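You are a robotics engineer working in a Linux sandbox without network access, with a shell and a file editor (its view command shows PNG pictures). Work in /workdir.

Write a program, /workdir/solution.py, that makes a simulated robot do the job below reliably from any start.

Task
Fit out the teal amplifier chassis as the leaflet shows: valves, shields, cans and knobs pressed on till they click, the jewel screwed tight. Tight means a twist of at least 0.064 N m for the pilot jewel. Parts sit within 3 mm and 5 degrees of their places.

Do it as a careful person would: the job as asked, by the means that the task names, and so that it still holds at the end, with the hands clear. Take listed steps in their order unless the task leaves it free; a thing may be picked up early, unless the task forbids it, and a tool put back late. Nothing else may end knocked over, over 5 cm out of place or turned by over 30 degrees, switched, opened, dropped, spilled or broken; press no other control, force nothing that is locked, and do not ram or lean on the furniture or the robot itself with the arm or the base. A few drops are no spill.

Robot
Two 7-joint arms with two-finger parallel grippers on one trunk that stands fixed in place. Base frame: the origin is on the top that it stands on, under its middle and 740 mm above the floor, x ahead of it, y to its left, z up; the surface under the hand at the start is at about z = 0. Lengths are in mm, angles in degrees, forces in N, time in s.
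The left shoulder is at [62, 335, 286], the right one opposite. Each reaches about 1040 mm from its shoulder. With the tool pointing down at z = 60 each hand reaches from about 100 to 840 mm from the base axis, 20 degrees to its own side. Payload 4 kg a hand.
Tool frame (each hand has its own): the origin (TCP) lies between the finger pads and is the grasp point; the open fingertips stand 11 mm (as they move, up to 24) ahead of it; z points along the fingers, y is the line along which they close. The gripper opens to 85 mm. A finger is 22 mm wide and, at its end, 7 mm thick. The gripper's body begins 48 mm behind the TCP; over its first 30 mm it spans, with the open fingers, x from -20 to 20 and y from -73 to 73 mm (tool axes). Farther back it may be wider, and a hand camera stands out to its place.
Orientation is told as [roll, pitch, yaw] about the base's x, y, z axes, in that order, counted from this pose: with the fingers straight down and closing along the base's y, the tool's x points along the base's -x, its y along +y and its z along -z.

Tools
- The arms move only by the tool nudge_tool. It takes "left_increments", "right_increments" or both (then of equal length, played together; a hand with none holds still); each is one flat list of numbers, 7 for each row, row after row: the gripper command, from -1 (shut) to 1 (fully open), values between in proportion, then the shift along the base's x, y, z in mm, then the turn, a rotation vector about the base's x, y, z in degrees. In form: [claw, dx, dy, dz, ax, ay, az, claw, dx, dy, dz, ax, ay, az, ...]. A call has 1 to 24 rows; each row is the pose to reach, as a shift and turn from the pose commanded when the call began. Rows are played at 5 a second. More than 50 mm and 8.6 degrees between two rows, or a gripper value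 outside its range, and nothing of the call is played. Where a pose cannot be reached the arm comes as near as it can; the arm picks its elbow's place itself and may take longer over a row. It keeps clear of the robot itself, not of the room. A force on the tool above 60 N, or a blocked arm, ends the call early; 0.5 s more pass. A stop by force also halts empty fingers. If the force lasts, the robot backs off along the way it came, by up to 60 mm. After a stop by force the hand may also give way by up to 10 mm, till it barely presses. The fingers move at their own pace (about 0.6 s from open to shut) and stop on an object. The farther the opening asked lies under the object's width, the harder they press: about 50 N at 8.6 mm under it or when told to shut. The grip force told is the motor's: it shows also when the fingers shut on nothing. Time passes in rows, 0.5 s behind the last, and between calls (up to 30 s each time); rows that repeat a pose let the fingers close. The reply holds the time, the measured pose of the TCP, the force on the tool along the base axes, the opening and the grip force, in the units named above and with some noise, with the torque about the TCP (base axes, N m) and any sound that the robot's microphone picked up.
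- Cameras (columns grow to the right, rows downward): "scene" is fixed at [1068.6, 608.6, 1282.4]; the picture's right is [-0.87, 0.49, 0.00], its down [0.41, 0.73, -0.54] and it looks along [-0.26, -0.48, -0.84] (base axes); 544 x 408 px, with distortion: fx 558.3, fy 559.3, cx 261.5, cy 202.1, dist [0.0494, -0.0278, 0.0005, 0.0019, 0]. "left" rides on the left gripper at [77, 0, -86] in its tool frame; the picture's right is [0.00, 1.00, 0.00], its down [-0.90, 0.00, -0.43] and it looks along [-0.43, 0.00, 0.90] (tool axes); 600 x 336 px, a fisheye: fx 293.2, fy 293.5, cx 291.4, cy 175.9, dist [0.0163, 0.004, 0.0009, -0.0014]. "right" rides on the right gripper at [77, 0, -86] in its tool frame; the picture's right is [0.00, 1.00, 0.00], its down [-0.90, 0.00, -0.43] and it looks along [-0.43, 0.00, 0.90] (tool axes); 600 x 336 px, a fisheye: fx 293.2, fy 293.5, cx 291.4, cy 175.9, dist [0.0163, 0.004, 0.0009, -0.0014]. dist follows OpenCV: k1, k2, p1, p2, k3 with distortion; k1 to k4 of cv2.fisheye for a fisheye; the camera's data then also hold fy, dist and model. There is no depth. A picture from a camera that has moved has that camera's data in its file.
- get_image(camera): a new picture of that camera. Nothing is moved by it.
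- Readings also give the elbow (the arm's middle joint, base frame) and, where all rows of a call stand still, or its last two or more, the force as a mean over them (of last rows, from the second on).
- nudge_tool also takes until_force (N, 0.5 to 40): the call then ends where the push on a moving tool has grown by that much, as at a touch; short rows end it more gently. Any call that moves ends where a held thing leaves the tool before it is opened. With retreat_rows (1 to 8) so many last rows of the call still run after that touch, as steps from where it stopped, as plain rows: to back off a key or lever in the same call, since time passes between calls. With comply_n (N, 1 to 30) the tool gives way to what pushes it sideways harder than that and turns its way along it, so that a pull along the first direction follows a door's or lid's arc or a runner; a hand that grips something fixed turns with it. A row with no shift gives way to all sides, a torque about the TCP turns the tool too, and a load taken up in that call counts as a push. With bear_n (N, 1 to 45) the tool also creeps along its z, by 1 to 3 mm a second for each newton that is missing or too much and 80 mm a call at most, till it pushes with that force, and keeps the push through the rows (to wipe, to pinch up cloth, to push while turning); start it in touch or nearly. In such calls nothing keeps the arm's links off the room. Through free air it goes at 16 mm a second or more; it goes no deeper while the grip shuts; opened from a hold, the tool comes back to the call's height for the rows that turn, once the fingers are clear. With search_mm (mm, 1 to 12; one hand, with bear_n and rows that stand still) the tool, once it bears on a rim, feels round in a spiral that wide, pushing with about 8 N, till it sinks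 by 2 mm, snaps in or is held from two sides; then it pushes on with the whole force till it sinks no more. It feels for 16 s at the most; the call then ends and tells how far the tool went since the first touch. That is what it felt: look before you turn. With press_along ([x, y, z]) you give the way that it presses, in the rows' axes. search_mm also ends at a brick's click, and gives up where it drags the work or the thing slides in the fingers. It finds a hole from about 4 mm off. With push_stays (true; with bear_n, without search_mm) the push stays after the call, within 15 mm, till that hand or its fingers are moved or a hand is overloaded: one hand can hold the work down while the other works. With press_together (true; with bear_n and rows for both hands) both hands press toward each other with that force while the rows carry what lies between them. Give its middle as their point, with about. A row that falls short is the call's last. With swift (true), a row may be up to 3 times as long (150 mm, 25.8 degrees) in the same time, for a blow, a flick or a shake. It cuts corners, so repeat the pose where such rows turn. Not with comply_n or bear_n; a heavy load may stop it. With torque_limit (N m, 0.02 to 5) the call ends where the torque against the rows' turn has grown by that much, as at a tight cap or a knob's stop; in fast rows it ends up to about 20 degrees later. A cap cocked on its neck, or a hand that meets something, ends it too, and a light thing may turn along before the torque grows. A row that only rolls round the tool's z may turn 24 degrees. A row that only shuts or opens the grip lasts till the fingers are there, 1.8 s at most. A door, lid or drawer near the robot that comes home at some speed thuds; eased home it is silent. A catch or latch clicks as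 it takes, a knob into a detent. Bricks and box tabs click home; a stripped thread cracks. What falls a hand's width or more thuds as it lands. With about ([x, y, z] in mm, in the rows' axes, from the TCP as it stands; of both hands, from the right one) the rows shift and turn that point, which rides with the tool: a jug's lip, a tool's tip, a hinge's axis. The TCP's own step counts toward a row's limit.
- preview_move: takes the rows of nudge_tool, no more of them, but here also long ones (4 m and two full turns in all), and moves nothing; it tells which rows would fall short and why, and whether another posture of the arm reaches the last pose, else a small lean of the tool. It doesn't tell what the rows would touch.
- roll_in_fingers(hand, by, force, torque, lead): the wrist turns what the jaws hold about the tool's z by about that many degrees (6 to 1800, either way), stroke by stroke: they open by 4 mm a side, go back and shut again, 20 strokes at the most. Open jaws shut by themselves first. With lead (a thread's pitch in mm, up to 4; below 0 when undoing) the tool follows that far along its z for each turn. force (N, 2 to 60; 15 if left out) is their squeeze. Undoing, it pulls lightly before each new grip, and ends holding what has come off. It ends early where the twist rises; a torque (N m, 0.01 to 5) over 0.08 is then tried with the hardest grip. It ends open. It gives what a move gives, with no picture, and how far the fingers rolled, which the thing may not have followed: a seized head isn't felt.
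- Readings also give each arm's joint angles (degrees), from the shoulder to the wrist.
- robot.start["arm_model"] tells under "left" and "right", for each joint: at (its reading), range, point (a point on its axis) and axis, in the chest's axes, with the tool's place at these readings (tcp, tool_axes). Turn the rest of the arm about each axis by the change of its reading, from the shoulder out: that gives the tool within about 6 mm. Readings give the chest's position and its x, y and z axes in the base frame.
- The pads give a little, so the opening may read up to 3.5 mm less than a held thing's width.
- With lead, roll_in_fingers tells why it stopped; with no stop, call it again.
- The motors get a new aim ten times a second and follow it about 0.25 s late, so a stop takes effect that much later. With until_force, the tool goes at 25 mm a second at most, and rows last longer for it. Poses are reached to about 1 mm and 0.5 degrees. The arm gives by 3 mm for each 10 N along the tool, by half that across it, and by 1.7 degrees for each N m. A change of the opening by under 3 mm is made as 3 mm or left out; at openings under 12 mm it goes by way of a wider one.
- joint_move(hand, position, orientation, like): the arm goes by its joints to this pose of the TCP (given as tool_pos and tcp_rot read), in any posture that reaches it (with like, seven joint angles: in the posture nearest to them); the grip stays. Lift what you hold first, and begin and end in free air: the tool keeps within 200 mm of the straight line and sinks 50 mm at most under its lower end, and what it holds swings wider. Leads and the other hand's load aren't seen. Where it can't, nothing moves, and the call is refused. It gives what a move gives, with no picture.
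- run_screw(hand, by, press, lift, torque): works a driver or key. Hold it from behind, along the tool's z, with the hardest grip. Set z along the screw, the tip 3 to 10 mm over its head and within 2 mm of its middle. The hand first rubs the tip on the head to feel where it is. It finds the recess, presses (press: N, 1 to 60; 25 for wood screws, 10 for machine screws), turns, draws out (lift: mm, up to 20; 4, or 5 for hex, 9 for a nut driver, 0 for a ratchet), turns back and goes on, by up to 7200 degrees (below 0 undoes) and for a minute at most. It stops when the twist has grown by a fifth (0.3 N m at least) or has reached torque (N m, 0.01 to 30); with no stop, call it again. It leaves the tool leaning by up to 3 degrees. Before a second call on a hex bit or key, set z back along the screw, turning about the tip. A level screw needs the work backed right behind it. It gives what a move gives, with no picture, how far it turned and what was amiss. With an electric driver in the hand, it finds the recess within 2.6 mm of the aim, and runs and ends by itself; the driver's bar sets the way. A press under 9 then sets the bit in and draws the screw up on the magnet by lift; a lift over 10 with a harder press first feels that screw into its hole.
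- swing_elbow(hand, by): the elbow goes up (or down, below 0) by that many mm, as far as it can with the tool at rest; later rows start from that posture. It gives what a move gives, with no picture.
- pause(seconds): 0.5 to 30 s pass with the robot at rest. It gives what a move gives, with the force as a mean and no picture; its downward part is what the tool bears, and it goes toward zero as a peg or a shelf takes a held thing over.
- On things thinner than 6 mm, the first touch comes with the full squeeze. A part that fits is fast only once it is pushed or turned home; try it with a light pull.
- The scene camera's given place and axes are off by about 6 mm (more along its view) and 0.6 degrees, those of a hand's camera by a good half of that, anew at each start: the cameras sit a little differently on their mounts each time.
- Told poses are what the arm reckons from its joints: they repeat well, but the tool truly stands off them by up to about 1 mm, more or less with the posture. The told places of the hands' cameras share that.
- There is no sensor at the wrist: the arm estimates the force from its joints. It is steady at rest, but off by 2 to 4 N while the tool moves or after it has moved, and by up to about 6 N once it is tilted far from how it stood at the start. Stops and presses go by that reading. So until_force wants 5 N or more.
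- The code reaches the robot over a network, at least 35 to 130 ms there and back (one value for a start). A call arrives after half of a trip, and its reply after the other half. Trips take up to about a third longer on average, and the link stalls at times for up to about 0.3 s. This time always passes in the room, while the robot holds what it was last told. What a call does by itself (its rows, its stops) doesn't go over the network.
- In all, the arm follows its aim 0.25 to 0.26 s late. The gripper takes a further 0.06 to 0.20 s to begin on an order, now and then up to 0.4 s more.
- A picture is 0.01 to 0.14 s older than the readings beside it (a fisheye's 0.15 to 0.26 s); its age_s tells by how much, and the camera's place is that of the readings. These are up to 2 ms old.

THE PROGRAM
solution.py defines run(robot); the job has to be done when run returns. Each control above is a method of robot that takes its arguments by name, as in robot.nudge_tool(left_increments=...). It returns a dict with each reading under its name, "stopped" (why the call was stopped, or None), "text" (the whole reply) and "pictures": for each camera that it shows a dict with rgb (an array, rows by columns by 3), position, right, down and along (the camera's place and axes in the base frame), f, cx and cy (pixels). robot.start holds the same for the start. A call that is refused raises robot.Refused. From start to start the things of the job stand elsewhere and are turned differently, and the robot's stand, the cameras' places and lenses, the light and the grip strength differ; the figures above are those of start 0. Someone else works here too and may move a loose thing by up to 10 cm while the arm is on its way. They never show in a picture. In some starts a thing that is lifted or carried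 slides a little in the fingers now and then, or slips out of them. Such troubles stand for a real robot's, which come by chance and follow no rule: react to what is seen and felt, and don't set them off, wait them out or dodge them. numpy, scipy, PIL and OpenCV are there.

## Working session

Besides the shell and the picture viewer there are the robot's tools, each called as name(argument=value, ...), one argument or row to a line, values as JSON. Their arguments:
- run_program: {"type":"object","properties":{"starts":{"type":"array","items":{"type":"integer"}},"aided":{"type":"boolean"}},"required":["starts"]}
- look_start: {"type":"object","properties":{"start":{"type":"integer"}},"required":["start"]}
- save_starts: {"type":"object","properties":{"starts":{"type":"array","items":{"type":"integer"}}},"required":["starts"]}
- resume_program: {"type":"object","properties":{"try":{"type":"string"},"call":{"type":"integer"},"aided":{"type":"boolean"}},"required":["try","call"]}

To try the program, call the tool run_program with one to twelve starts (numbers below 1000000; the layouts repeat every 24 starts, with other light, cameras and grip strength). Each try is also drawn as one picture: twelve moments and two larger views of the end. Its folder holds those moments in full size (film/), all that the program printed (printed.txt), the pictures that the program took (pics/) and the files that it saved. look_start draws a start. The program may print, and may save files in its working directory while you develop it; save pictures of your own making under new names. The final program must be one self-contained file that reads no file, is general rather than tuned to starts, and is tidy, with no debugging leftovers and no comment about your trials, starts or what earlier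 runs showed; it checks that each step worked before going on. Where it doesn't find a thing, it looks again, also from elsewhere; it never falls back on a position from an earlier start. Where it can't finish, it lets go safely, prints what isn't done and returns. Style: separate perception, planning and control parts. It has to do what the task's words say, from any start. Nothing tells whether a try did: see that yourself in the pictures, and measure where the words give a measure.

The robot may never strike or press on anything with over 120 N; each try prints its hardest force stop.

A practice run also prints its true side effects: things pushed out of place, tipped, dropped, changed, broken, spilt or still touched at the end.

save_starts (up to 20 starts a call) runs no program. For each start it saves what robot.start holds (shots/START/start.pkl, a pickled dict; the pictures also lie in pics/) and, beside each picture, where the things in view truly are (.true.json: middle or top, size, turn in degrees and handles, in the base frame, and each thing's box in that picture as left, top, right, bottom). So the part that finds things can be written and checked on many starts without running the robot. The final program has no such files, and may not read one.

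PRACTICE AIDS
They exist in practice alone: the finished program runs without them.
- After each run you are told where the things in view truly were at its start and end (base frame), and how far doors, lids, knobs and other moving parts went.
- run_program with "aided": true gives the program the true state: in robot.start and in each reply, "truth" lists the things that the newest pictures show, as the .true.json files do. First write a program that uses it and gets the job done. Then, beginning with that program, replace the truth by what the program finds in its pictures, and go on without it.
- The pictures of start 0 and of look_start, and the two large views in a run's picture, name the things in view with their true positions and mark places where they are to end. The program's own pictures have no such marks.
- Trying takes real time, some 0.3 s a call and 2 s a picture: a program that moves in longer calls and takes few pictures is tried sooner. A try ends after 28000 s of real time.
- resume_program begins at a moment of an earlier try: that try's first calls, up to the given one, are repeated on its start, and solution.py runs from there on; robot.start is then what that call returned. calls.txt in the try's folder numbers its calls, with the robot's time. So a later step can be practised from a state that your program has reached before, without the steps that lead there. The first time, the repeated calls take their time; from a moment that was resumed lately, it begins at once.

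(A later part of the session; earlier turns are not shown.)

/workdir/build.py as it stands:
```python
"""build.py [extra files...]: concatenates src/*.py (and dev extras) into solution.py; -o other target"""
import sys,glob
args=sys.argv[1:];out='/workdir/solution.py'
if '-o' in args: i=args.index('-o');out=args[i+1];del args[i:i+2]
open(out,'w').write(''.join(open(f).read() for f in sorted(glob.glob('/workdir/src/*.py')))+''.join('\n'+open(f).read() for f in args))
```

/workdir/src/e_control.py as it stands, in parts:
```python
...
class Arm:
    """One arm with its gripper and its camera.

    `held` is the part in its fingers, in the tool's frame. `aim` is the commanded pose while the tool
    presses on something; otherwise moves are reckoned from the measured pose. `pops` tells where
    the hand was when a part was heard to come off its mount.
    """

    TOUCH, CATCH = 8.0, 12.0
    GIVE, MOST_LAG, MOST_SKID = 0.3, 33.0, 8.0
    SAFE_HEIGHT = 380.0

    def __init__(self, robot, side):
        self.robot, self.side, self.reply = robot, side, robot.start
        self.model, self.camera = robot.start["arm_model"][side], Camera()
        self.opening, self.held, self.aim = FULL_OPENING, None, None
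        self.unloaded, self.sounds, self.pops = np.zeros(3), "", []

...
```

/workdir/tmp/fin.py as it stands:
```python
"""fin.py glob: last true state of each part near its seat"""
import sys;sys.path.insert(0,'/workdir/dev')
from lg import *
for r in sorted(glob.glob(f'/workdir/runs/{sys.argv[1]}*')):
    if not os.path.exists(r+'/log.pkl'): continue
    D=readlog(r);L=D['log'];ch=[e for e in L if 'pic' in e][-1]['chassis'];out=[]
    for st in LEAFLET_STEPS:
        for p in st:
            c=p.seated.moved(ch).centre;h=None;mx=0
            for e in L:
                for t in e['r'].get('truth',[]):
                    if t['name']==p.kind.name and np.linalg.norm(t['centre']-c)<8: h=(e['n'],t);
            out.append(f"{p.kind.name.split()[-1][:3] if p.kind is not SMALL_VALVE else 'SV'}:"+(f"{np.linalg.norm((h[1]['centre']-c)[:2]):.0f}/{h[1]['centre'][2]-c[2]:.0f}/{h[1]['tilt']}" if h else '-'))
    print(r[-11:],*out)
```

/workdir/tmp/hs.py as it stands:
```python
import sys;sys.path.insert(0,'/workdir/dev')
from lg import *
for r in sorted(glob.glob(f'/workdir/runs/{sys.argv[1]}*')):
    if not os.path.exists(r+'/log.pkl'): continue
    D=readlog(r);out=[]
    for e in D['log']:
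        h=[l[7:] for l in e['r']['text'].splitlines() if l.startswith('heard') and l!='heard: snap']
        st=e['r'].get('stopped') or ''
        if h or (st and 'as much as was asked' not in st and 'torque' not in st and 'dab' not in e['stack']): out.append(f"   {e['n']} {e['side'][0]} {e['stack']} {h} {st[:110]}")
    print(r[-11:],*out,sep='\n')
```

```bash
cd /workdir && sed -i 's/MOST_SKID = 0.3, 33.0, 8.0/MOST_SKID = 0.3, 33.0, 7.0/' src/e_control.py && python3 build.py -o tmp/sol_053.py && python3 -m py_compile tmp/sol_053.py && awk 'length>130' tmp/sol_053.py | wc -l && python3 build.py dev/wrap.py && python3 -m py_compile solution.py; df -h /workdir | tail -1; free -m | head -2
```

```text
0
/dev/vda        252G  6.6G   75G   9% /
               total        used        free      shared  buff/cache   available
Mem:            3984         380        2771          13        1077        3604
```

run_program(
  starts=[146,138,147,148,149,150,151,152,153,154,155,156],
  aided=true,
)

```text
start 146: the program ran to its end; ended at 2443 s after 1110 calls; force stops 0; side effects: none; picture: runs/053_start146/film.png
truly, at the start (base frame, mm): valve amplifier chassis middle [687.0, 79.0, 62.0], turned 178.0 degrees; small valve middle [542.0, 396.0, 22.0], turned 145.0 degrees; small valve middle [675.0, 452.0, 10.0], turned -96.0 degrees; small valve middle [604.0, 259.0, 22.0], turned 40.0 degrees; valve shield middle [796.0, 428.0, 25.0], turned 83.0 degrees; valve shield middle [546.0, 496.0, 13.0], turned 145.0 degrees; valve shield middle [500.0, -287.0, 13.0], turned -147.0 degrees; power valve middle [755.0, -368.0, 18.0], turned -91.0 degrees; power valve middle [553.0, 262.0, 30.0], turned -29.0 degrees; rectifier valve middle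 [474.0, -108.0, 16.0], turned -37.0 degrees; capacitor can middle [807.0, -255.0, 28.0], turned 139.0 degrees; capacitor can middle [643.0, -235.0, 28.0], turned 109.0 degrees; control knob middle [543.0, -345.0, 12.0], turned -172.0 degrees; control knob middle [798.0, -133.0, 22.0], turned 47.0 degrees; control knob middle [670.0, 299.0, 22.0], turned 74.0 degrees; control knob middle [676.0, 350.0, 22.0], turned -77.0 degrees
truly, at the end (base frame, mm): valve amplifier chassis middle [689.0, 79.0, 62.0], turned 178.0 degrees; small valve middle [627.0, 78.0, 86.0], turned 101.0 degrees; small valve middle [565.0, 80.0, 86.0], turned 87.0 degrees; small valve middle [689.0, 77.0, 86.0], turned 116.0 degrees; valve shield middle [627.0, 78.0, 88.0], turned 70.0 degrees; valve shield middle [689.0, 77.0, 88.0], turned 75.0 degrees; valve shield middle [565.0, 80.0, 88.0], turned -66.0 degrees; power valve middle [607.0, 15.0, 105.0], turned -124.0 degrees; power valve middle [675.0, 13.0, 105.0], turned -139.0 degrees; rectifier valve middle [743.0, 11.0, 98.0], turned -49.0 degrees; capacitor can middle [761.0, 81.0, 88.0], turned 178.0 degrees; capacitor can middle [829.0, 79.0, 88.0], turned 172.0 degrees; control knob middle [554.0, 144.0, 70.0], turned -65.0 degrees; control knob middle [616.0, 143.0, 70.0], turned 32.0 degrees; control knob middle [678.0, 141.0, 70.0], turned 0.0 degrees; control knob middle [740.0, 139.0, 70.0], turned -137.0 degrees
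[361] small valve: the part does not go into its mount
[671] capacitor can: the part did not find the mouth of its mount
[1110] All parts are fitted.
[1110] cpu 161 calls 1110 pics 195 MB 253

start 138: the program ran to its end; ended at 2063 s after 995 calls; force stops 0; side effects: none; picture: runs/053_start138/film.png
truly, at the start (base frame, mm): valve amplifier chassis middle [615.0, 10.0, 62.0], turned 90.0 degrees; small valve middle [574.0, 418.0, 10.0], turned 61.0 degrees; small valve middle [646.0, 235.0, 22.0], turned 56.0 degrees; small valve middle [496.0, 424.0, 10.0], turned 151.0 degrees; valve shield middle [607.0, 219.0, 25.0], turned -113.0 degrees; valve shield middle [645.0, 369.0, 25.0], turned -140.0 degrees; valve shield middle [585.0, -293.0, 25.0], turned -92.0 degrees; power valve middle [519.0, -440.0, 18.0], turned -82.0 degrees; power valve middle [525.0, 270.0, 60.0], turned -90.0 degrees; rectifier valve middle [736.0, -388.0, 16.0], turned 88.0 degrees; capacitor can middle [356.0, -221.0, 16.0], turned 153.0 degrees; capacitor can middle [465.0, -209.0, 23.0], turned 147.0 degrees; control knob middle [552.0, -219.0, 22.0], turned -137.0 degrees; control knob middle [814.0, -196.0, 15.0], turned -23.0 degrees; control knob middle [751.0, 253.0, 22.0], turned 55.0 degrees; control knob middle [720.0, 339.0, 22.0], turned -5.0 degrees
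truly, at the end (base frame, mm): valve amplifier chassis middle [616.0, 10.0, 62.0], turned 90.0 degrees; small valve middle [614.0, 72.0, 86.0], turned 71.0 degrees; small valve middle [614.0, 9.0, 86.0], turned -66.0 degrees; valve shield middle [614.0, 72.0, 88.0], turned 3.0 degrees; valve shield middle [614.0, 10.0, 88.0], turned 44.0 degrees; valve shield middle [614.0, 134.0, 88.0], turned -170.0 degrees; power valve middle [550.0, 90.0, 105.0], turned 28.0 degrees; power valve middle [550.0, 22.0, 105.0], turned -69.0 degrees; rectifier valve middle [550.0, -46.0, 98.0], turned -124.0 degrees; capacitor can middle [620.0, -62.0, 88.0], turned 151.0 degrees; capacitor can middle [620.0, -130.0, 88.0], turned -42.0 degrees; control knob middle [678.0, 84.0, 70.0], turned -179.0 degrees; control knob middle [678.0, 146.0, 70.0], turned -1.0 degrees; control knob middle [678.0, 22.0, 70.0], turned -34.0 degrees; control knob middle [678.0, -40.0, 70.0], turned 64.0 degrees; pilot jewel middle [682.0, -130.0, 71.0], turned 88.0 degrees
[427] valve shield: the part slipped out
[654] capacitor can: the part is not where it was
[663] capacitor can: the part is not where it was
[995] All parts are fitted.
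[995] cpu 149 calls 995 pics 210 MB 290

start 147: the program ran to its end; ended at 1766 s after 821 calls; force stops 0; side effects: none; picture: runs/053_start147/film.png
truly, at the start (base frame, mm): valve amplifier chassis middle [630.0, -49.0, 62.0], turned -161.0 degrees; small valve middle [683.0, 243.0, 22.0], turned -168.0 degrees; small valve middle [653.0, 271.0, 22.0], turned -19.0 degrees; small valve middle [561.0, 336.0, 22.0], turned -59.0 degrees; valve shield middle [549.0, 444.0, 13.0], turned -103.0 degrees; valve shield middle [654.0, 332.0, 25.0], turned 1.0 degrees; valve shield middle [736.0, -398.0, 19.0], turned 24.0 degrees; power valve middle [683.0, -419.0, 21.0], turned -157.0 degrees; power valve middle [677.0, 407.0, 26.0], turned 64.0 degrees; rectifier valve middle [440.0, -257.0, 16.0], turned -148.0 degrees; capacitor can middle [675.0, -248.0, 28.0], turned 65.0 degrees; capacitor can middle [543.0, -404.0, 16.0], turned -91.0 degrees; control knob middle [562.0, -246.0, 22.0], turned 108.0 degrees; control knob middle [467.0, -390.0, 10.0], turned 140.0 degrees; control knob middle [745.0, 215.0, 22.0], turned 71.0 degrees; control knob middle [741.0, 388.0, 22.0], turned 26.0 degrees
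truly, at the end (base frame, mm): valve amplifier chassis middle [631.0, -49.0, 62.0], turned -161.0 degrees; small valve middle [573.0, -71.0, 86.0], turned 103.0 degrees; small valve middle [514.0, -91.0, 86.0], turned 82.0 degrees; small valve middle [631.0, -51.0, 86.0], turned 100.0 degrees; valve shield middle [573.0, -71.0, 88.0], turned -42.0 degrees; valve shield middle [631.0, -51.0, 88.0], turned 109.0 degrees; valve shield middle [514.0, -92.0, 88.0], turned 30.0 degrees; power valve middle [576.0, -138.0, 105.0], turned 121.0 degrees; power valve middle [641.0, -116.0, 105.0], turned 38.0 degrees; rectifier valve middle [705.0, -94.0, 98.0], turned -78.0 degrees; capacitor can middle [698.0, -22.0, 88.0], turned 114.0 degrees; capacitor can middle [762.0, 0.0, 88.0], turned 165.0 degrees; control knob middle [482.0, -35.0, 70.0], turned 169.0 degrees; control knob middle [541.0, -15.0, 70.0], turned -57.0 degrees; control knob middle [658.0, 25.0, 70.0], turned 69.0 degrees; control knob middle [599.0, 5.0, 70.0], turned -109.0 degrees
[821] All parts are fitted.
[821] cpu 119 calls 821 pics 164 MB 264

start 148: the program ran to its end; ended at 2298 s after 1048 calls; force stops 0; side effects: none; picture: runs/053_start148/film.png
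truly, at the start (base frame, mm): valve amplifier chassis middle [596.0, 1.0, 62.0], turned -65.0 degrees; small valve middle [719.0, 359.0, 22.0], turned 56.0 degrees; small valve middle [734.0, 257.0, 22.0], turned 180.0 degrees; small valve middle [489.0, 413.0, 14.0], turned 102.0 degrees; valve shield middle [537.0, 321.0, 25.0], turned 115.0 degrees; valve shield middle [641.0, 292.0, 25.0], turned 177.0 degrees; valve shield middle [672.0, -400.0, 13.0], turned 51.0 degrees; power valve middle [462.0, -393.0, 18.0], turned 1.0 degrees; power valve middle [525.0, 270.0, 60.0], turned -90.0 degrees; rectifier valve middle [684.0, -305.0, 28.0], turned -140.0 degrees; capacitor can middle [560.0, -281.0, 28.0], turned -57.0 degrees; capacitor can middle [737.0, -403.0, 16.0], turned 127.0 degrees; control knob middle [814.0, -309.0, 15.0], turned 85.0 degrees; control knob middle [766.0, -256.0, 22.0], turned -47.0 degrees; control knob middle [651.0, 405.0, 10.0], turned -167.0 degrees; control knob middle [581.0, 440.0, 12.0], turned 175.0 degrees
truly, at the end (base frame, mm): valve amplifier chassis middle [597.0, 1.0, 62.0], turned -65.0 degrees; small valve middle [651.0, -111.0, 86.0], turned -155.0 degrees; small valve middle [599.0, 2.0, 86.0], turned 180.0 degrees; small valve middle [625.0, -55.0, 86.0], turned -150.0 degrees; valve shield middle [599.0, 2.0, 88.0], turned 136.0 degrees; valve shield middle [651.0, -111.0, 88.0], turned 177.0 degrees; valve shield middle [625.0, -55.0, 88.0], turned -154.0 degrees; power valve middle [662.0, 18.0, 105.0], turned 146.0 degrees; power valve middle [691.0, -44.0, 105.0], turned 21.0 degrees; rectifier valve middle [633.0, 79.0, 98.0], turned 160.0 degrees; capacitor can middle [563.0, 64.0, 88.0], turned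 -29.0 degrees; capacitor can middle [534.0, 126.0, 88.0], turned 106.0 degrees; control knob middle [546.0, -36.0, 70.0], turned 77.0 degrees; control knob middle [598.0, -149.0, 70.0], turned -166.0 degrees; control knob middle [572.0, -93.0, 70.0], turned 104.0 degrees; control knob middle [520.0, 20.0, 70.0], turned 70.0 degrees
[315] small valve: the part is not where it was
[323] small valve: the part is not where it was
[607] capacitor can: the part slipped out
[1048] All parts are fitted.
[1048] cpu 186 calls 1048 pics 222 MB 302

start 149: the program ran to its end; ended at 1929 s after 921 calls; force stops 0; side effects: none; picture: runs/053_start149/film.png
truly, at the start (base frame, mm): valve amplifier chassis middle [602.0, -9.0, 62.0], turned -88.0 degrees; small valve middle [713.0, 413.0, 10.0], turned -98.0 degrees; small valve middle [642.0, 407.0, 10.0], turned 101.0 degrees; small valve middle [519.0, 381.0, 22.0], turned -120.0 degrees; valve shield middle [526.0, 218.0, 25.0], turned -111.0 degrees; valve shield middle [721.0, 253.0, 25.0], turned -116.0 degrees; valve shield middle [446.0, -377.0, 13.0], turned 72.0 degrees; power valve middle [367.0, -232.0, 18.0], turned 145.0 degrees; power valve middle [525.0, 270.0, 60.0], turned -90.0 degrees; rectifier valve middle [540.0, -390.0, 23.0], turned -120.0 degrees; capacitor can middle [568.0, -309.0, 28.0], turned 135.0 degrees; capacitor can middle [736.0, -304.0, 28.0], turned 141.0 degrees; control knob middle [715.0, -398.0, 10.0], turned 7.0 degrees; control knob middle [819.0, -335.0, 10.0], turned 174.0 degrees; control knob middle [565.0, 339.0, 22.0], turned -43.0 degrees; control knob middle [749.0, 319.0, 22.0], turned -126.0 degrees
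truly, at the end (base frame, mm): valve amplifier chassis middle [603.0, -9.0, 62.0], turned -88.0 degrees; small valve middle [605.0, -9.0, 86.0], turned -124.0 degrees; valve shield middle [609.0, -133.0, 88.0], turned -116.0 degrees; valve shield middle [607.0, -71.0, 88.0], turned -72.0 degrees; valve shield middle [605.0, -9.0, 88.0], turned 118.0 degrees; power valve middle [671.0, -87.0, 105.0], turned -21.0 degrees; power valve middle [669.0, -19.0, 105.0], turned -122.0 degrees; rectifier valve middle [667.0, 49.0, 98.0], turned 172.0 degrees; capacitor can middle [597.0, 63.0, 88.0], turned 172.0 degrees; capacitor can middle [594.0, 131.0, 88.0], turned 67.0 degrees; control knob middle [543.0, -85.0, 70.0], turned -63.0 degrees; control knob middle [545.0, -147.0, 70.0], turned 134.0 degrees; control knob middle [539.0, 39.0, 70.0], turned 115.0 degrees; control knob middle [541.0, -23.0, 70.0], turned 24.0 degrees; pilot jewel middle [532.0, 129.0, 71.0], turned 90.0 degrees; green patch plug middle [443.0, 474.0, 7.0], turned 80.0 degrees
[919] All parts are fitted.
[919] cpu 159 calls 919 pics 186 MB 285

start 150: the program ran to its end; ended at 1768 s after 842 calls; force stops 0; side effects: none; picture: runs/053_start150/film.png
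truly, at the start (base frame, mm): valve amplifier chassis middle [615.0, 10.0, 62.0], turned 90.0 degrees; small valve middle [587.0, 385.0, 22.0], turned 173.0 degrees; small valve middle [673.0, 405.0, 10.0], turned 92.0 degrees; small valve middle [580.0, 237.0, 22.0], turned 75.0 degrees; valve shield middle [547.0, 407.0, 13.0], turned 88.0 degrees; valve shield middle [582.0, 297.0, 25.0], turned 105.0 degrees; valve shield middle [792.0, -199.0, 25.0], turned -104.0 degrees; power valve middle [779.0, -399.0, 18.0], turned 112.0 degrees; power valve middle [525.0, 270.0, 60.0], turned -90.0 degrees; rectifier valve middle [438.0, -273.0, 16.0], turned -120.0 degrees; capacitor can middle [618.0, -407.0, 16.0], turned -94.0 degrees; capacitor can middle [670.0, -400.0, 20.0], turned -141.0 degrees; control knob middle [744.0, -216.0, 22.0], turned -78.0 degrees; control knob middle [750.0, -271.0, 22.0], turned 22.0 degrees; control knob middle [672.0, 292.0, 22.0], turned -50.0 degrees; control knob middle [740.0, 280.0, 22.0], turned -75.0 degrees
truly, at the end (base frame, mm): valve amplifier chassis middle [616.0, 10.0, 62.0], turned 90.0 degrees; small valve middle [614.0, 72.0, 86.0], turned 88.0 degrees; small valve middle [614.0, 10.0, 86.0], turned -65.0 degrees; valve shield middle [614.0, 134.0, 88.0], turned 145.0 degrees; valve shield middle [614.0, 10.0, 88.0], turned -57.0 degrees; valve shield middle [614.0, 72.0, 88.0], turned -74.0 degrees; power valve middle [550.0, 90.0, 105.0], turned 36.0 degrees; power valve middle [550.0, 22.0, 105.0], turned -49.0 degrees; rectifier valve middle [550.0, -46.0, 98.0], turned 42.0 degrees; capacitor can middle [620.0, -130.0, 88.0], turned 112.0 degrees; capacitor can middle [620.0, -62.0, 88.0], turned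 -168.0 degrees; control knob middle [678.0, 146.0, 70.0], turned -97.0 degrees; control knob middle [678.0, -40.0, 70.0], turned 37.0 degrees; control knob middle [678.0, 22.0, 70.0], turned -88.0 degrees; control knob middle [678.0, 84.0, 70.0], turned -88.0 degrees; pilot jewel middle [682.0, -130.0, 71.0], turned 146.0 degrees
[842] All parts are fitted.
[842] cpu 152 calls 842 pics 170 MB 266

start 151: the program ran to its end; ended at 2141 s after 949 calls; force stops 0; side effects: none; picture: runs/053_start151/film.png
truly, at the start (base frame, mm): valve amplifier chassis middle [615.0, 60.0, 62.0], turned 90.0 degrees; small valve middle [487.0, 459.0, 15.0], turned -43.0 degrees; small valve middle [704.0, 337.0, 22.0], turned -7.0 degrees; small valve middle [660.0, 368.0, 22.0], turned 125.0 degrees; valve shield middle [574.0, 467.0, 19.0], turned 133.0 degrees; valve shield middle [712.0, 471.0, 15.0], turned -118.0 degrees; valve shield middle [807.0, -348.0, 13.0], turned -64.0 degrees; power valve middle [602.0, -345.0, 25.0], turned -59.0 degrees; power valve middle [525.0, 320.0, 60.0], turned -90.0 degrees; rectifier valve middle [825.0, -183.0, 21.0], turned -42.0 degrees; capacitor can middle [443.0, -130.0, 16.0], turned -177.0 degrees; capacitor can middle [727.0, -335.0, 24.0], turned -99.0 degrees; control knob middle [553.0, -359.0, 10.0], turned -90.0 degrees; control knob middle [682.0, -156.0, 22.0], turned 161.0 degrees; control knob middle [734.0, 299.0, 22.0], turned -89.0 degrees; control knob middle [750.0, 395.0, 22.0], turned -90.0 degrees
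truly, at the end (base frame, mm): valve amplifier chassis middle [616.0, 60.0, 62.0], turned 90.0 degrees; small valve middle [614.0, 121.0, 86.0], turned 102.0 degrees; small valve middle [614.0, 59.0, 86.0], turned 35.0 degrees; valve shield middle [614.0, 60.0, 88.0], turned -1.0 degrees; valve shield middle [614.0, 184.0, 88.0], turned 93.0 degrees; valve shield middle [614.0, 122.0, 88.0], turned 136.0 degrees; power valve middle [550.0, 140.0, 105.0], turned 41.0 degrees; power valve middle [550.0, 72.0, 105.0], turned -68.0 degrees; rectifier valve middle [550.0, 3.0, 98.0], turned 149.0 degrees; capacitor can middle [620.0, -81.0, 88.0], turned 180.0 degrees; capacitor can middle [620.0, -13.0, 88.0], turned -159.0 degrees; control knob middle [678.0, 195.0, 70.0], turned -151.0 degrees; control knob middle [678.0, 9.0, 70.0], turned 87.0 degrees; control knob middle [678.0, 71.0, 70.0], turned -104.0 degrees; control knob middle [678.0, 133.0, 70.0], turned 172.0 degrees; pilot jewel middle [682.0, -81.0, 71.0], turned -108.0 degrees
[128] rectifier valve: the part has slid in the fingers
[528] valve shield: the part slipped out
[949] All parts are fitted.
[949] cpu 191 calls 949 pics 218 MB 286

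start 152: the program ran to its end; ended at 2503 s after 1196 calls; force stops 0; side effects: none; picture: runs/053_start152/film.png
truly, at the start (base frame, mm): valve amplifier chassis middle [615.0, 10.0, 62.0], turned 90.0 degrees; small valve middle [723.0, 413.0, 10.0], turned -45.0 degrees; small valve middle [628.0, 228.0, 22.0], turned 89.0 degrees; small valve middle [601.0, 431.0, 10.0], turned 66.0 degrees; valve shield middle [676.0, 312.0, 25.0], turned 91.0 degrees; valve shield middle [567.0, 343.0, 25.0], turned 165.0 degrees; valve shield middle [674.0, -211.0, 25.0], turned -104.0 degrees; power valve middle [666.0, -263.0, 30.0], turned -136.0 degrees; power valve middle [525.0, 270.0, 60.0], turned -90.0 degrees; rectifier valve middle [516.0, -460.0, 16.0], turned 113.0 degrees; capacitor can middle [648.0, -447.0, 19.0], turned -170.0 degrees; capacitor can middle [551.0, -208.0, 28.0], turned 19.0 degrees; control knob middle [819.0, -183.0, 10.0], turned -97.0 degrees; control knob middle [547.0, -382.0, 16.0], turned -173.0 degrees; control knob middle [724.0, 362.0, 22.0], turned 130.0 degrees; control knob middle [621.0, 290.0, 22.0], turned -60.0 degrees
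truly, at the end (base frame, mm): valve amplifier chassis middle [616.0, 10.0, 62.0], turned 90.0 degrees; small valve middle [614.0, 10.0, 86.0], turned 138.0 degrees; small valve middle [614.0, 72.0, 86.0], turned -67.0 degrees; valve shield middle [614.0, 72.0, 88.0], turned 57.0 degrees; valve shield middle [614.0, 10.0, 88.0], turned 72.0 degrees; valve shield middle [614.0, 134.0, 88.0], turned -101.0 degrees; power valve middle [550.0, 90.0, 105.0], turned 145.0 degrees; power valve middle [550.0, 22.0, 105.0], turned 128.0 degrees; rectifier valve middle [550.0, -45.0, 98.0], turned -156.0 degrees; capacitor can middle [620.0, -62.0, 88.0], turned 24.0 degrees; capacitor can middle [620.0, -130.0, 88.0], turned -16.0 degrees; control knob middle [678.0, 84.0, 70.0], turned -84.0 degrees; control knob middle [678.0, 146.0, 70.0], turned 12.0 degrees; control knob middle [678.0, 22.0, 70.0], turned 105.0 degrees; control knob middle [678.0, -40.0, 70.0], turned -97.0 degrees; pilot jewel middle [682.0, -130.0, 71.0], turned -33.0 degrees
[509] valve shield: the part slipped out
[665] capacitor can: the part slipped out
[736] capacitor can: the part is not where it was
[883] pilot jewel: the part has slid in the fingers
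[953] pilot jewel: no part is at hand
[1196] All parts are fitted.
[1196] cpu 208 calls 1196 pics 281 MB 342

start 153: the program ran to its end; ended at 2068 s after 951 calls; force stops 0; side effects: none; picture: runs/053_start153/film.png
truly, at the start (base frame, mm): valve amplifier chassis middle [696.0, 21.0, 62.0], turned 1.0 degrees; small valve middle [656.0, 284.0, 22.0], turned 42.0 degrees; small valve middle [623.0, 461.0, 10.0], turned 69.0 degrees; small valve middle [760.0, 355.0, 22.0], turned 99.0 degrees; valve shield middle [674.0, 335.0, 25.0], turned -131.0 degrees; valve shield middle [677.0, 467.0, 18.0], turned 155.0 degrees; valve shield middle [658.0, -243.0, 25.0], turned -95.0 degrees; power valve middle [682.0, -146.0, 30.0], turned -172.0 degrees; power valve middle [547.0, 455.0, 26.0], turned 43.0 degrees; rectifier valve middle [649.0, -349.0, 21.0], turned -31.0 degrees; capacitor can middle [749.0, -359.0, 16.0], turned -72.0 degrees; capacitor can middle [624.0, -176.0, 28.0], turned -41.0 degrees; control knob middle [504.0, -207.0, 12.0], turned -94.0 degrees; control knob middle [843.0, -155.0, 22.0], turned 134.0 degrees; control knob middle [758.0, 413.0, 22.0], turned -148.0 degrees; control knob middle [612.0, 305.0, 22.0], turned 170.0 degrees
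truly, at the end (base frame, mm): valve amplifier chassis middle [697.0, 21.0, 62.0], turned 1.0 degrees; small valve middle [697.0, 23.0, 86.0], turned -139.0 degrees; small valve middle [759.0, 25.0, 86.0], turned -139.0 degrees; valve shield middle [759.0, 25.0, 88.0], turned -87.0 degrees; valve shield middle [697.0, 23.0, 88.0], turned 48.0 degrees; valve shield middle [821.0, 26.0, 88.0], turned -124.0 degrees; power valve middle [775.0, 89.0, 105.0], turned 176.0 degrees; power valve middle [707.0, 87.0, 105.0], turned -93.0 degrees; rectifier valve middle [639.0, 86.0, 98.0], turned 80.0 degrees; capacitor can middle [625.0, 15.0, 88.0], turned -71.0 degrees; capacitor can middle [557.0, 14.0, 88.0], turned -159.0 degrees; control knob middle [710.0, -41.0, 70.0], turned -101.0 degrees; control knob middle [834.0, -38.0, 70.0], turned 162.0 degrees; control knob middle [772.0, -39.0, 70.0], turned -73.0 degrees; control knob middle [648.0, -42.0, 70.0], turned -80.0 degrees; pilot jewel middle [559.0, -48.0, 71.0], turned -14.0 degrees
[740] control knob: the part is not where it was
[751] control knob: the part is not where it was
[951] All parts are fitted.
[951] cpu 171 calls 951 pics 196 MB 258

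start 154: the program ran to its end; ended at 1894 s after 921 calls; force stops 0; side effects: none; picture: runs/053_start154/film.png
truly, at the start (base frame, mm): valve amplifier chassis middle [594.0, 17.0, 62.0], turned -1.0 degrees; small valve middle [654.0, 348.0, 22.0], turned -73.0 degrees; small valve middle [626.0, 286.0, 22.0], turned 151.0 degrees; small valve middle [602.0, 359.0, 22.0], turned -135.0 degrees; valve shield middle [678.0, 278.0, 25.0], turned -1.0 degrees; valve shield middle [529.0, 282.0, 25.0], turned -106.0 degrees; valve shield middle [760.0, -331.0, 13.0], turned 65.0 degrees; power valve middle [395.0, -137.0, 18.0], turned -165.0 degrees; power valve middle [475.0, 320.0, 60.0], turned -90.0 degrees; rectifier valve middle [444.0, -366.0, 16.0], turned -31.0 degrees; capacitor can middle [581.0, -352.0, 16.0], turned 12.0 degrees; capacitor can middle [646.0, -336.0, 23.0], turned -103.0 degrees; control knob middle [766.0, -220.0, 10.0], turned 1.0 degrees; control knob middle [417.0, -288.0, 15.0], turned -26.0 degrees; control knob middle [537.0, 464.0, 10.0], turned -3.0 degrees; control knob middle [615.0, 455.0, 12.0], turned 31.0 degrees
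truly, at the end (base frame, mm): valve amplifier chassis middle [595.0, 17.0, 62.0], turned -1.0 degrees; small valve middle [595.0, 19.0, 86.0], turned 60.0 degrees; small valve middle [657.0, 18.0, 86.0], turned -120.0 degrees; valve shield middle [595.0, 19.0, 88.0], turned -168.0 degrees; valve shield middle [657.0, 18.0, 88.0], turned -66.0 degrees; valve shield middle [719.0, 18.0, 88.0], turned -104.0 degrees; power valve middle [608.0, 83.0, 105.0], turned 116.0 degrees; power valve middle [676.0, 82.0, 105.0], turned -155.0 degrees; rectifier valve middle [540.0, 84.0, 98.0], turned 4.0 degrees; capacitor can middle [523.0, 14.0, 88.0], turned 72.0 degrees; capacitor can middle [455.0, 15.0, 88.0], turned 169.0 degrees; control knob middle [731.0, -46.0, 70.0], turned 16.0 degrees; control knob middle [607.0, -45.0, 70.0], turned 159.0 degrees; control knob middle [669.0, -46.0, 70.0], turned 87.0 degrees; control knob middle [545.0, -44.0, 70.0], turned -63.0 degrees; pilot jewel middle [455.0, -47.0, 71.0], turned 25.0 degrees
[298] small valve: the part is not where it was
[306] small valve: the part is not where it was
[460] valve shield: the part did not click
[479] valve shield: the part did not click
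[921] All parts are fitted.
[921] cpu 114 calls 921 pics 179 MB 299

start 155: the program ran to its end; ended at 1790 s after 867 calls; force stops 0; side effects: none; picture: runs/053_start155/film.png
truly, at the start (base frame, mm): valve amplifier chassis middle [615.0, 10.0, 62.0], turned 90.0 degrees; small valve middle [519.0, 419.0, 10.0], turned 21.0 degrees; small valve middle [714.0, 218.0, 22.0], turned -94.0 degrees; small valve middle [697.0, 379.0, 22.0], turned 46.0 degrees; valve shield middle [521.0, 372.0, 25.0], turned -77.0 degrees; valve shield middle [642.0, 340.0, 25.0], turned 173.0 degrees; valve shield middle [765.0, -261.0, 25.0], turned -158.0 degrees; power valve middle [525.0, -325.0, 60.0], turned -90.0 degrees; power valve middle [619.0, 419.0, 26.0], turned 20.0 degrees; rectifier valve middle [814.0, -361.0, 24.0], turned -101.0 degrees; capacitor can middle [757.0, -398.0, 16.0], turned 118.0 degrees; capacitor can middle [687.0, -399.0, 16.0], turned 59.0 degrees; control knob middle [467.0, -300.0, 10.0], turned -25.0 degrees; control knob middle [514.0, -421.0, 10.0], turned -56.0 degrees; control knob middle [746.0, 338.0, 22.0], turned -106.0 degrees; control knob middle [746.0, 386.0, 22.0], turned -137.0 degrees
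truly, at the end (base frame, mm): valve amplifier chassis middle [616.0, 10.0, 62.0], turned 90.0 degrees; small valve middle [614.0, 72.0, 86.0], turned 86.0 degrees; small valve middle [614.0, 9.0, 86.0], turned 87.0 degrees; valve shield middle [614.0, 72.0, 88.0], turned 56.0 degrees; valve shield middle [614.0, 10.0, 88.0], turned 92.0 degrees; valve shield middle [614.0, 134.0, 88.0], turned 164.0 degrees; power valve middle [550.0, 22.0, 105.0], turned -83.0 degrees; power valve middle [550.0, 89.0, 105.0], turned -168.0 degrees; rectifier valve middle [550.0, -46.0, 98.0], turned -108.0 degrees; capacitor can middle [620.0, -62.0, 88.0], turned -157.0 degrees; capacitor can middle [620.0, -130.0, 88.0], turned -63.0 degrees; control knob middle [678.0, 84.0, 70.0], turned -145.0 degrees; control knob middle [678.0, 146.0, 70.0], turned 122.0 degrees; control knob middle [678.0, -40.0, 70.0], turned -164.0 degrees; control knob middle [678.0, 22.0, 70.0], turned -156.0 degrees; pilot jewel middle [682.0, -130.0, 71.0], turned 71.0 degrees
[746] control knob: the part is not where it was
[756] control knob: the part is not where it was
[867] All parts are fitted.
[867] cpu 118 calls 867 pics 176 MB 264

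start 156: the program ran to its end; ended at 1940 s after 935 calls; force stops 0; side effects: none; picture: runs/053_start156/film.png
truly, at the start (base frame, mm): valve amplifier chassis middle [565.0, -40.0, 62.0], turned 90.0 degrees; small valve middle [438.0, 306.0, 22.0], turned 119.0 degrees; small valve middle [703.0, 160.0, 22.0], turned 12.0 degrees; small valve middle [528.0, 368.0, 10.0], turned 127.0 degrees; valve shield middle [637.0, 369.0, 13.0], turned 158.0 degrees; valve shield middle [600.0, 285.0, 25.0], turned 146.0 degrees; valve shield middle [760.0, -444.0, 13.0], turned -152.0 degrees; power valve middle [632.0, -337.0, 30.0], turned 54.0 degrees; power valve middle [475.0, 220.0, 60.0], turned -90.0 degrees; rectifier valve middle [402.0, -292.0, 16.0], turned 31.0 degrees; capacitor can middle [491.0, -434.0, 23.0], turned -56.0 degrees; capacitor can middle [555.0, -415.0, 28.0], turned 78.0 degrees; control knob middle [720.0, -257.0, 22.0], turned -173.0 degrees; control knob middle [609.0, -465.0, 12.0], turned 178.0 degrees; control knob middle [523.0, 301.0, 22.0], turned -174.0 degrees; control knob middle [630.0, 224.0, 22.0], turned -87.0 degrees
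truly, at the end (base frame, mm): valve amplifier chassis middle [566.0, -40.0, 62.0], turned 90.0 degrees; valve shield middle [564.0, 22.0, 88.0], turned 57.0 degrees; valve shield middle [564.0, -40.0, 88.0], turned -58.0 degrees; valve shield middle [564.0, 84.0, 88.0], turned 153.0 degrees; power valve middle [500.0, 40.0, 105.0], turned 55.0 degrees; power valve middle [500.0, -28.0, 105.0], turned -48.0 degrees; rectifier valve middle [500.0, -96.0, 98.0], turned 126.0 degrees; capacitor can middle [570.0, -112.0, 88.0], turned 166.0 degrees; capacitor can middle [570.0, -180.0, 88.0], turned -63.0 degrees; control knob middle [628.0, -90.0, 70.0], turned 73.0 degrees; control knob middle [628.0, 96.0, 70.0], turned 99.0 degrees; control knob middle [628.0, 34.0, 70.0], turned -155.0 degrees; control knob middle [628.0, -28.0, 70.0], turned -101.0 degrees; pilot jewel middle [632.0, -180.0, 71.0], turned -168.0 degrees; red patch lead middle [600.0, -496.0, 3.0]; green patch plug middle [393.0, 424.0, 7.0], turned 80.0 degrees
[672] pilot jewel: no part is at hand
[935] All parts are fitted.
[935] cpu 135 calls 935 pics 201 MB 299
```

```bash
cd /workdir; python3 build.py; cmp solution.py tmp/sol_053.py && echo clean; python3 tmp/fin.py 053 | cut -c1-250; python3 tmp/hs.py 053 | cut -c1-170; python3 tmp/pt.py 053 | cut -c1-170
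```

```text
clean
53_start138 val:1/1/0 val:1/1/0 val:1/1/0 SV:1/1/1 SV:1/1/1 SV:1/1/0 shi:1/0/0 shi:1/0/0 shi:1/0/0 can:1/1/0 can:1/1/0 jew:- kno:1/0/0 kno:1/0/0 kno:1/0/0 kno:1/0/0
53_start146 val:1/1/0 val:1/1/0 val:1/1/0 SV:0/1/0 SV:1/1/0 SV:1/1/0 shi:0/0/0 shi:1/0/0 shi:1/0/0 can:0/1/0 can:0/1/0 jew:- kno:1/0/0 kno:1/0/0 kno:1/0/0 kno:2/0/0
53_start147 val:0/1/0 val:0/1/0 val:1/1/0 SV:1/1/1 SV:1/1/0 SV:1/1/0 shi:1/0/0 shi:1/0/0 shi:0/0/0 can:0/1/0 can:1/1/0 jew:- kno:0/0/0 kno:0/0/0 kno:1/0/0 kno:1/0/0
53_start148 val:0/1/0 val:1/1/0 val:1/1/0 SV:1/1/0 SV:0/1/0 SV:0/1/0 shi:1/0/0 shi:0/0/0 shi:0/0/0 can:1/1/0 can:0/1/0 jew:- kno:1/0/0 kno:1/0/0 kno:0/0/0 kno:0/0/0
53_start149 val:1/1/0 val:1/1/0 val:1/1/0 SV:1/1/0 SV:1/1/1 SV:1/1/0 shi:1/0/0 shi:1/0/0 shi:1/0/0 can:1/1/0 can:1/1/0 jew:- kno:1/0/0 kno:1/0/0 kno:1/0/0 kno:1/0/0
53_start150 val:1/1/0 val:1/1/0 val:1/1/0 SV:1/1/1 SV:1/1/1 SV:1/1/0 shi:1/0/0 shi:1/0/0 shi:1/0/0 can:1/1/0 can:1/1/0 jew:- kno:1/0/0 kno:1/0/0 kno:1/0/0 kno:1/0/0
53_start151 val:1/1/0 val:2/1/0 val:2/1/0 SV:1/1/0 SV:1/1/1 SV:2/1/0 shi:2/0/0 shi:2/0/0 shi:2/0/0 can:1/1/0 can:1/1/0 jew:- kno:1/0/0 kno:1/0/0 kno:1/0/0 kno:1/0/0
53_start152 val:1/1/0 val:2/1/0 val:2/1/0 SV:2/1/0 SV:2/1/0 SV:2/1/0 shi:2/0/0 shi:2/0/0 shi:2/0/0 can:2/1/0 can:2/1/0 jew:- kno:2/0/0 kno:2/0/0 kno:2/0/0 kno:2/0/0
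53_start153 val:1/1/0 val:1/1/0 val:1/1/0 SV:2/1/0 SV:2/1/1 SV:2/1/0 shi:2/0/0 shi:2/0/0 shi:2/0/0 can:1/1/0 can:1/1/0 jew:- kno:1/0/0 kno:1/0/0 kno:1/0/0 kno:1/0/0
53_start154 val:1/1/0 val:1/1/0 val:1/1/0 SV:1/1/0 SV:2/1/1 SV:1/1/0 shi:1/0/0 shi:2/0/0 shi:1/0/0 can:1/1/0 can:1/1/0 jew:- kno:0/0/0 kno:1/0/0 kno:1/0/0 kno:1/0/0
53_start155 val:1/1/0 val:1/1/0 val:0/1/0 SV:0/1/0 SV:1/1/0 SV:1/1/0 shi:1/0/0 shi:1/0/0 shi:1/0/0 can:2/1/0 can:1/1/0 jew:- kno:2/0/0 kno:2/0/0 kno:2/0/0 kno:2/0/0
53_start156 val:2/1/0 val:2/1/0 val:1/1/0 SV:2/1/0 SV:2/1/0 SV:1/1/0 shi:2/0/0 shi:2/0/0 shi:1/0/0 can:2/1/0 can:2/1/0 jew:- kno:2/0/0 kno:2/0/0 kno:1/0/0 kno:1/0/0
53_start138
   425 l pick [] stopped in row 5 (left hand): the held thing left the tool; the commanded pose is now the measured one
53_start146
53_start147
53_start148
   607 r set_down>bring_over>travel [] stopped in row 21 (right hand): the held thing left the tool; the commanded pose is now the measured one
53_start149
   454 r fasten>press_top [] stopped in row 3 (right hand): the held thing left the tool; the commanded pose is now the measured one
   605 r fasten>press_top [] stopped in row 3 (right hand): the held thing left the tool; the commanded pose is now the measured one
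53_start150
   563 r fasten>press_top [] stopped in row 2 (right hand): the held thing left the tool; the commanded pose is now the measured one
53_start151
   528 l set_down>bring_over>travel [] stopped in row 22 (left hand): the held thing left the tool; the commanded pose is now the measured one
53_start152
   509 r insert>find_mouth>line_up>travel [] stopped in row 7 (right hand): the held thing left the tool; the commanded pose is now the measured one
   662 r pick [] stopped in row 4 (right hand): the held thing left the tool; the commanded pose is now the measured one
   864 r fasten>press_top [] stopped in row 3 (right hand): the held thing left the tool; the commanded pose is now the measured one
53_start153
53_start154
53_start155
53_start156
053_start138 746 lean 0 w19 first 0.9 min -0.4 last 0.0 Fmax 22 SNAP  [('capacitor', 89.0)] [88.0]
053_start149 446 lean 0 w16 first 1.4 min -0.2 last 0.2 Fmax 38 SNAP  [('small val', 86.0)] [88.0]
053_start149 598 lean 0 w16 first 1.1 min -0.1 last 0.2 Fmax 35 SNAP  [('small val', 86.0)] [86.0]
053_start150 558 lean 0 w19 first 1.7 min 0.4 last 0.6 Fmax 25 SNAP  [('capacitor', 89.0)] [88.0]
053_start152 857 lean 0 w19 first 2.6 min 1.1 last 30.0 Fmax 32 SNAP  [('capacitor', 89.0)] [88.0]
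053_start154 449 lean 8 w16 first 0.9 min -0.1 last 1.8 Fmax 38   [('small val', 86.0)] [86.0]
053_start154 467 lean 8 w16 first 1.4 min 0.0 last 1.4 Fmax 44   [('small val', 86.0)] [86.0]
```

```bash
cd /workdir && awk -F'[][ ]' '$2>=425 && $2<=530' runs/053_start154/trace.txt | cut -c1-330; echo; awk -F'[][ ]' '$2>=600 && $2<=720' runs/053_start146/trace.txt | cut -c1-330; echo;  awk -F'[][ ]' '$2>=570 && $2<=720' runs/053_start156/trace.txt | cut -c1-230
```

```text
[441 t892]   pushes 4 [62.3,1.6,64.6]@11/3 spiral[62.9,-1.1,63.7] [62.3,1.5,57.0]@11/4 [62.2,3.3,48.5]@31/5
[442 t893]   FASTEN valve shield (62, 2) top 119
[446 t905]   refit True [0.0, -0.2] -0.7
[458 t923]   pushes 1 144.3@38/5
[460 t925] valve shield: the part did not click
[460 t925]   RECOVER []
[462 t928]   FASTEN valve shield (62, 2) top 119
[464 t931]   refit True [0.1, -0.1] -0.7
[477 t950]   pushes 1 144.5@43/7
[479 t952] valve shield: the part did not click
[479 t952]   RECOVER []
[490 t976] PICK right valve shield [658.0, 19.0, 88.0] err [1.3, 1.2, -1.0] tilt 0/2 sure 3.0 lean 15 grip 15 merit 13.2 -> SEAT
[498 t994]   held err [0.2, 1.4, -1.4] tilt 0/1 
[498 t994]   refit True [0.0, 0.0] -0.7
[500 t996]   held err [0.7, 1.4, -1.5] tilt 0/1 
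[507 t1014]   pushes 3 [62.4,2.5,63.7]@9/5 spiral[61.5,2.3,55.6] [61.5,2.3,55.6]@1/2S
[516 t1034] PICK left valve shield [679.0, 278.0, 25.0] err [0.9, -0.2, 0.5] tilt 90/90 sure 0.8 lean 30 grip 60 merit 10.0 -> SEAT
[528 t1059]   held err [0.0, -0.3, 0.1] tilt 0/0 
[528 t1059]   refit True [0.1, -0.1] -0.7
[530 t1061]   held err [-0.4, -0.3, 0.1] tilt 0/0 

[615 t1222]   pushes 6 [-140.7,-3.4,71.6]@15/6 [-140.3,-2.8,71.7]@14/5 [-141.0,-4.8,71.7]@14/5 [-139.6,-4.1,71.4]@15/6 [-140.0,-2.3,71.6]@14/5 [-143.1,-2.6,71.8]@15/3
[617 t1224]   held err [-0.3, 3.0, 2.5] tilt 0/4 
[617 t1224]   refit True [-0.3, -0.2] 178.4
[619 t1228]   held err [-1.3, 2.4, 2.5] tilt 0/4 
[671 t1290] capacitor can: the part did not find the mouth of its mount
[671 t1290]   RECOVER []
[671 t1290]   pushes 6 [-139.9,-5.2,71.5]@15/5 [-141.6,-4.6,71.7]@14/5 [-138.4,-4.8,71.2]@16/5 [-138.0,-2.8,71.4]@16/6 [-140.7,-5.5,71.7]@15/5 [-142.4,-1.9,71.7]@14/4
[676 t1306]   held err [-1.7, -0.4, 2.1] tilt 0/3 
[688 t1331] PICK left capacitor can [740.0, -89.0, 41.0] err [1.7, 0.7, -0.5] tilt 0/0 sure 3.6 lean 30 grip 30 merit 12.7 -> SEAT
[697 t1348]   held err [1.3, -0.5, 0.1] tilt 0/0 
[697 t1348]   refit True [-0.3, 0.3] 178.3
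[699 t1352]   held err [1.8, -0.0, -0.2] tilt 0/0 

[571 t1145] PICK right capacitor can [631.0, -295.0, 41.0] err [-1.5, -0.5, -0.5] tilt 0/0 sure 3.6 lean 0 grip 0 merit 12.9 -> SEAT
[579 t1162]   held err [0.4, 0.5, -0.7] tilt 0/1 
[579 t1162]   refit True [-0.1, 0.0] 89.8
[581 t1165]   held err [0.7, -0.1, -0.3] tilt 0/1 
[606 t1194]   pushes 5 [-71.2,-3.9,68.7]@17/5 [-71.6,-3.3,68.9]@16/3 [-71.1,-6.6,58.7]@17/3 [-71.0,-5.9,57.9]@23/6S [-71.0,-5.9,57.9]@2/1S
[665 t1318]   survey 16 11
[672 t1334] pilot jewel: no part is at hand
[672 t1334]   RECOVER [('left', None, 'heard: snap'), ('right', None, 'heard: snap')]
[680 t1351] PICK right pilot jewel [713.0, -462.0, 9.0]  sure 0.6 lean 3 grip 90 merit 1.0 -> ('LIE', [678.0, -325.0, 24.0])
[688 t1368]   held  
[698 t1387] PICK right pilot jewel [678.0, -324.0, 23.0]  sure 0.7 lean 30 grip 60 merit 3.2 -> ('UP', [648.0, -295.0, 23.0])
[708 t1407]   held  
[718 t1424] PICK right pilot jewel [646.0, -295.0, 23.0]  sure 3.5 lean 0 grip 0 merit 13.1 -> SEAT
```

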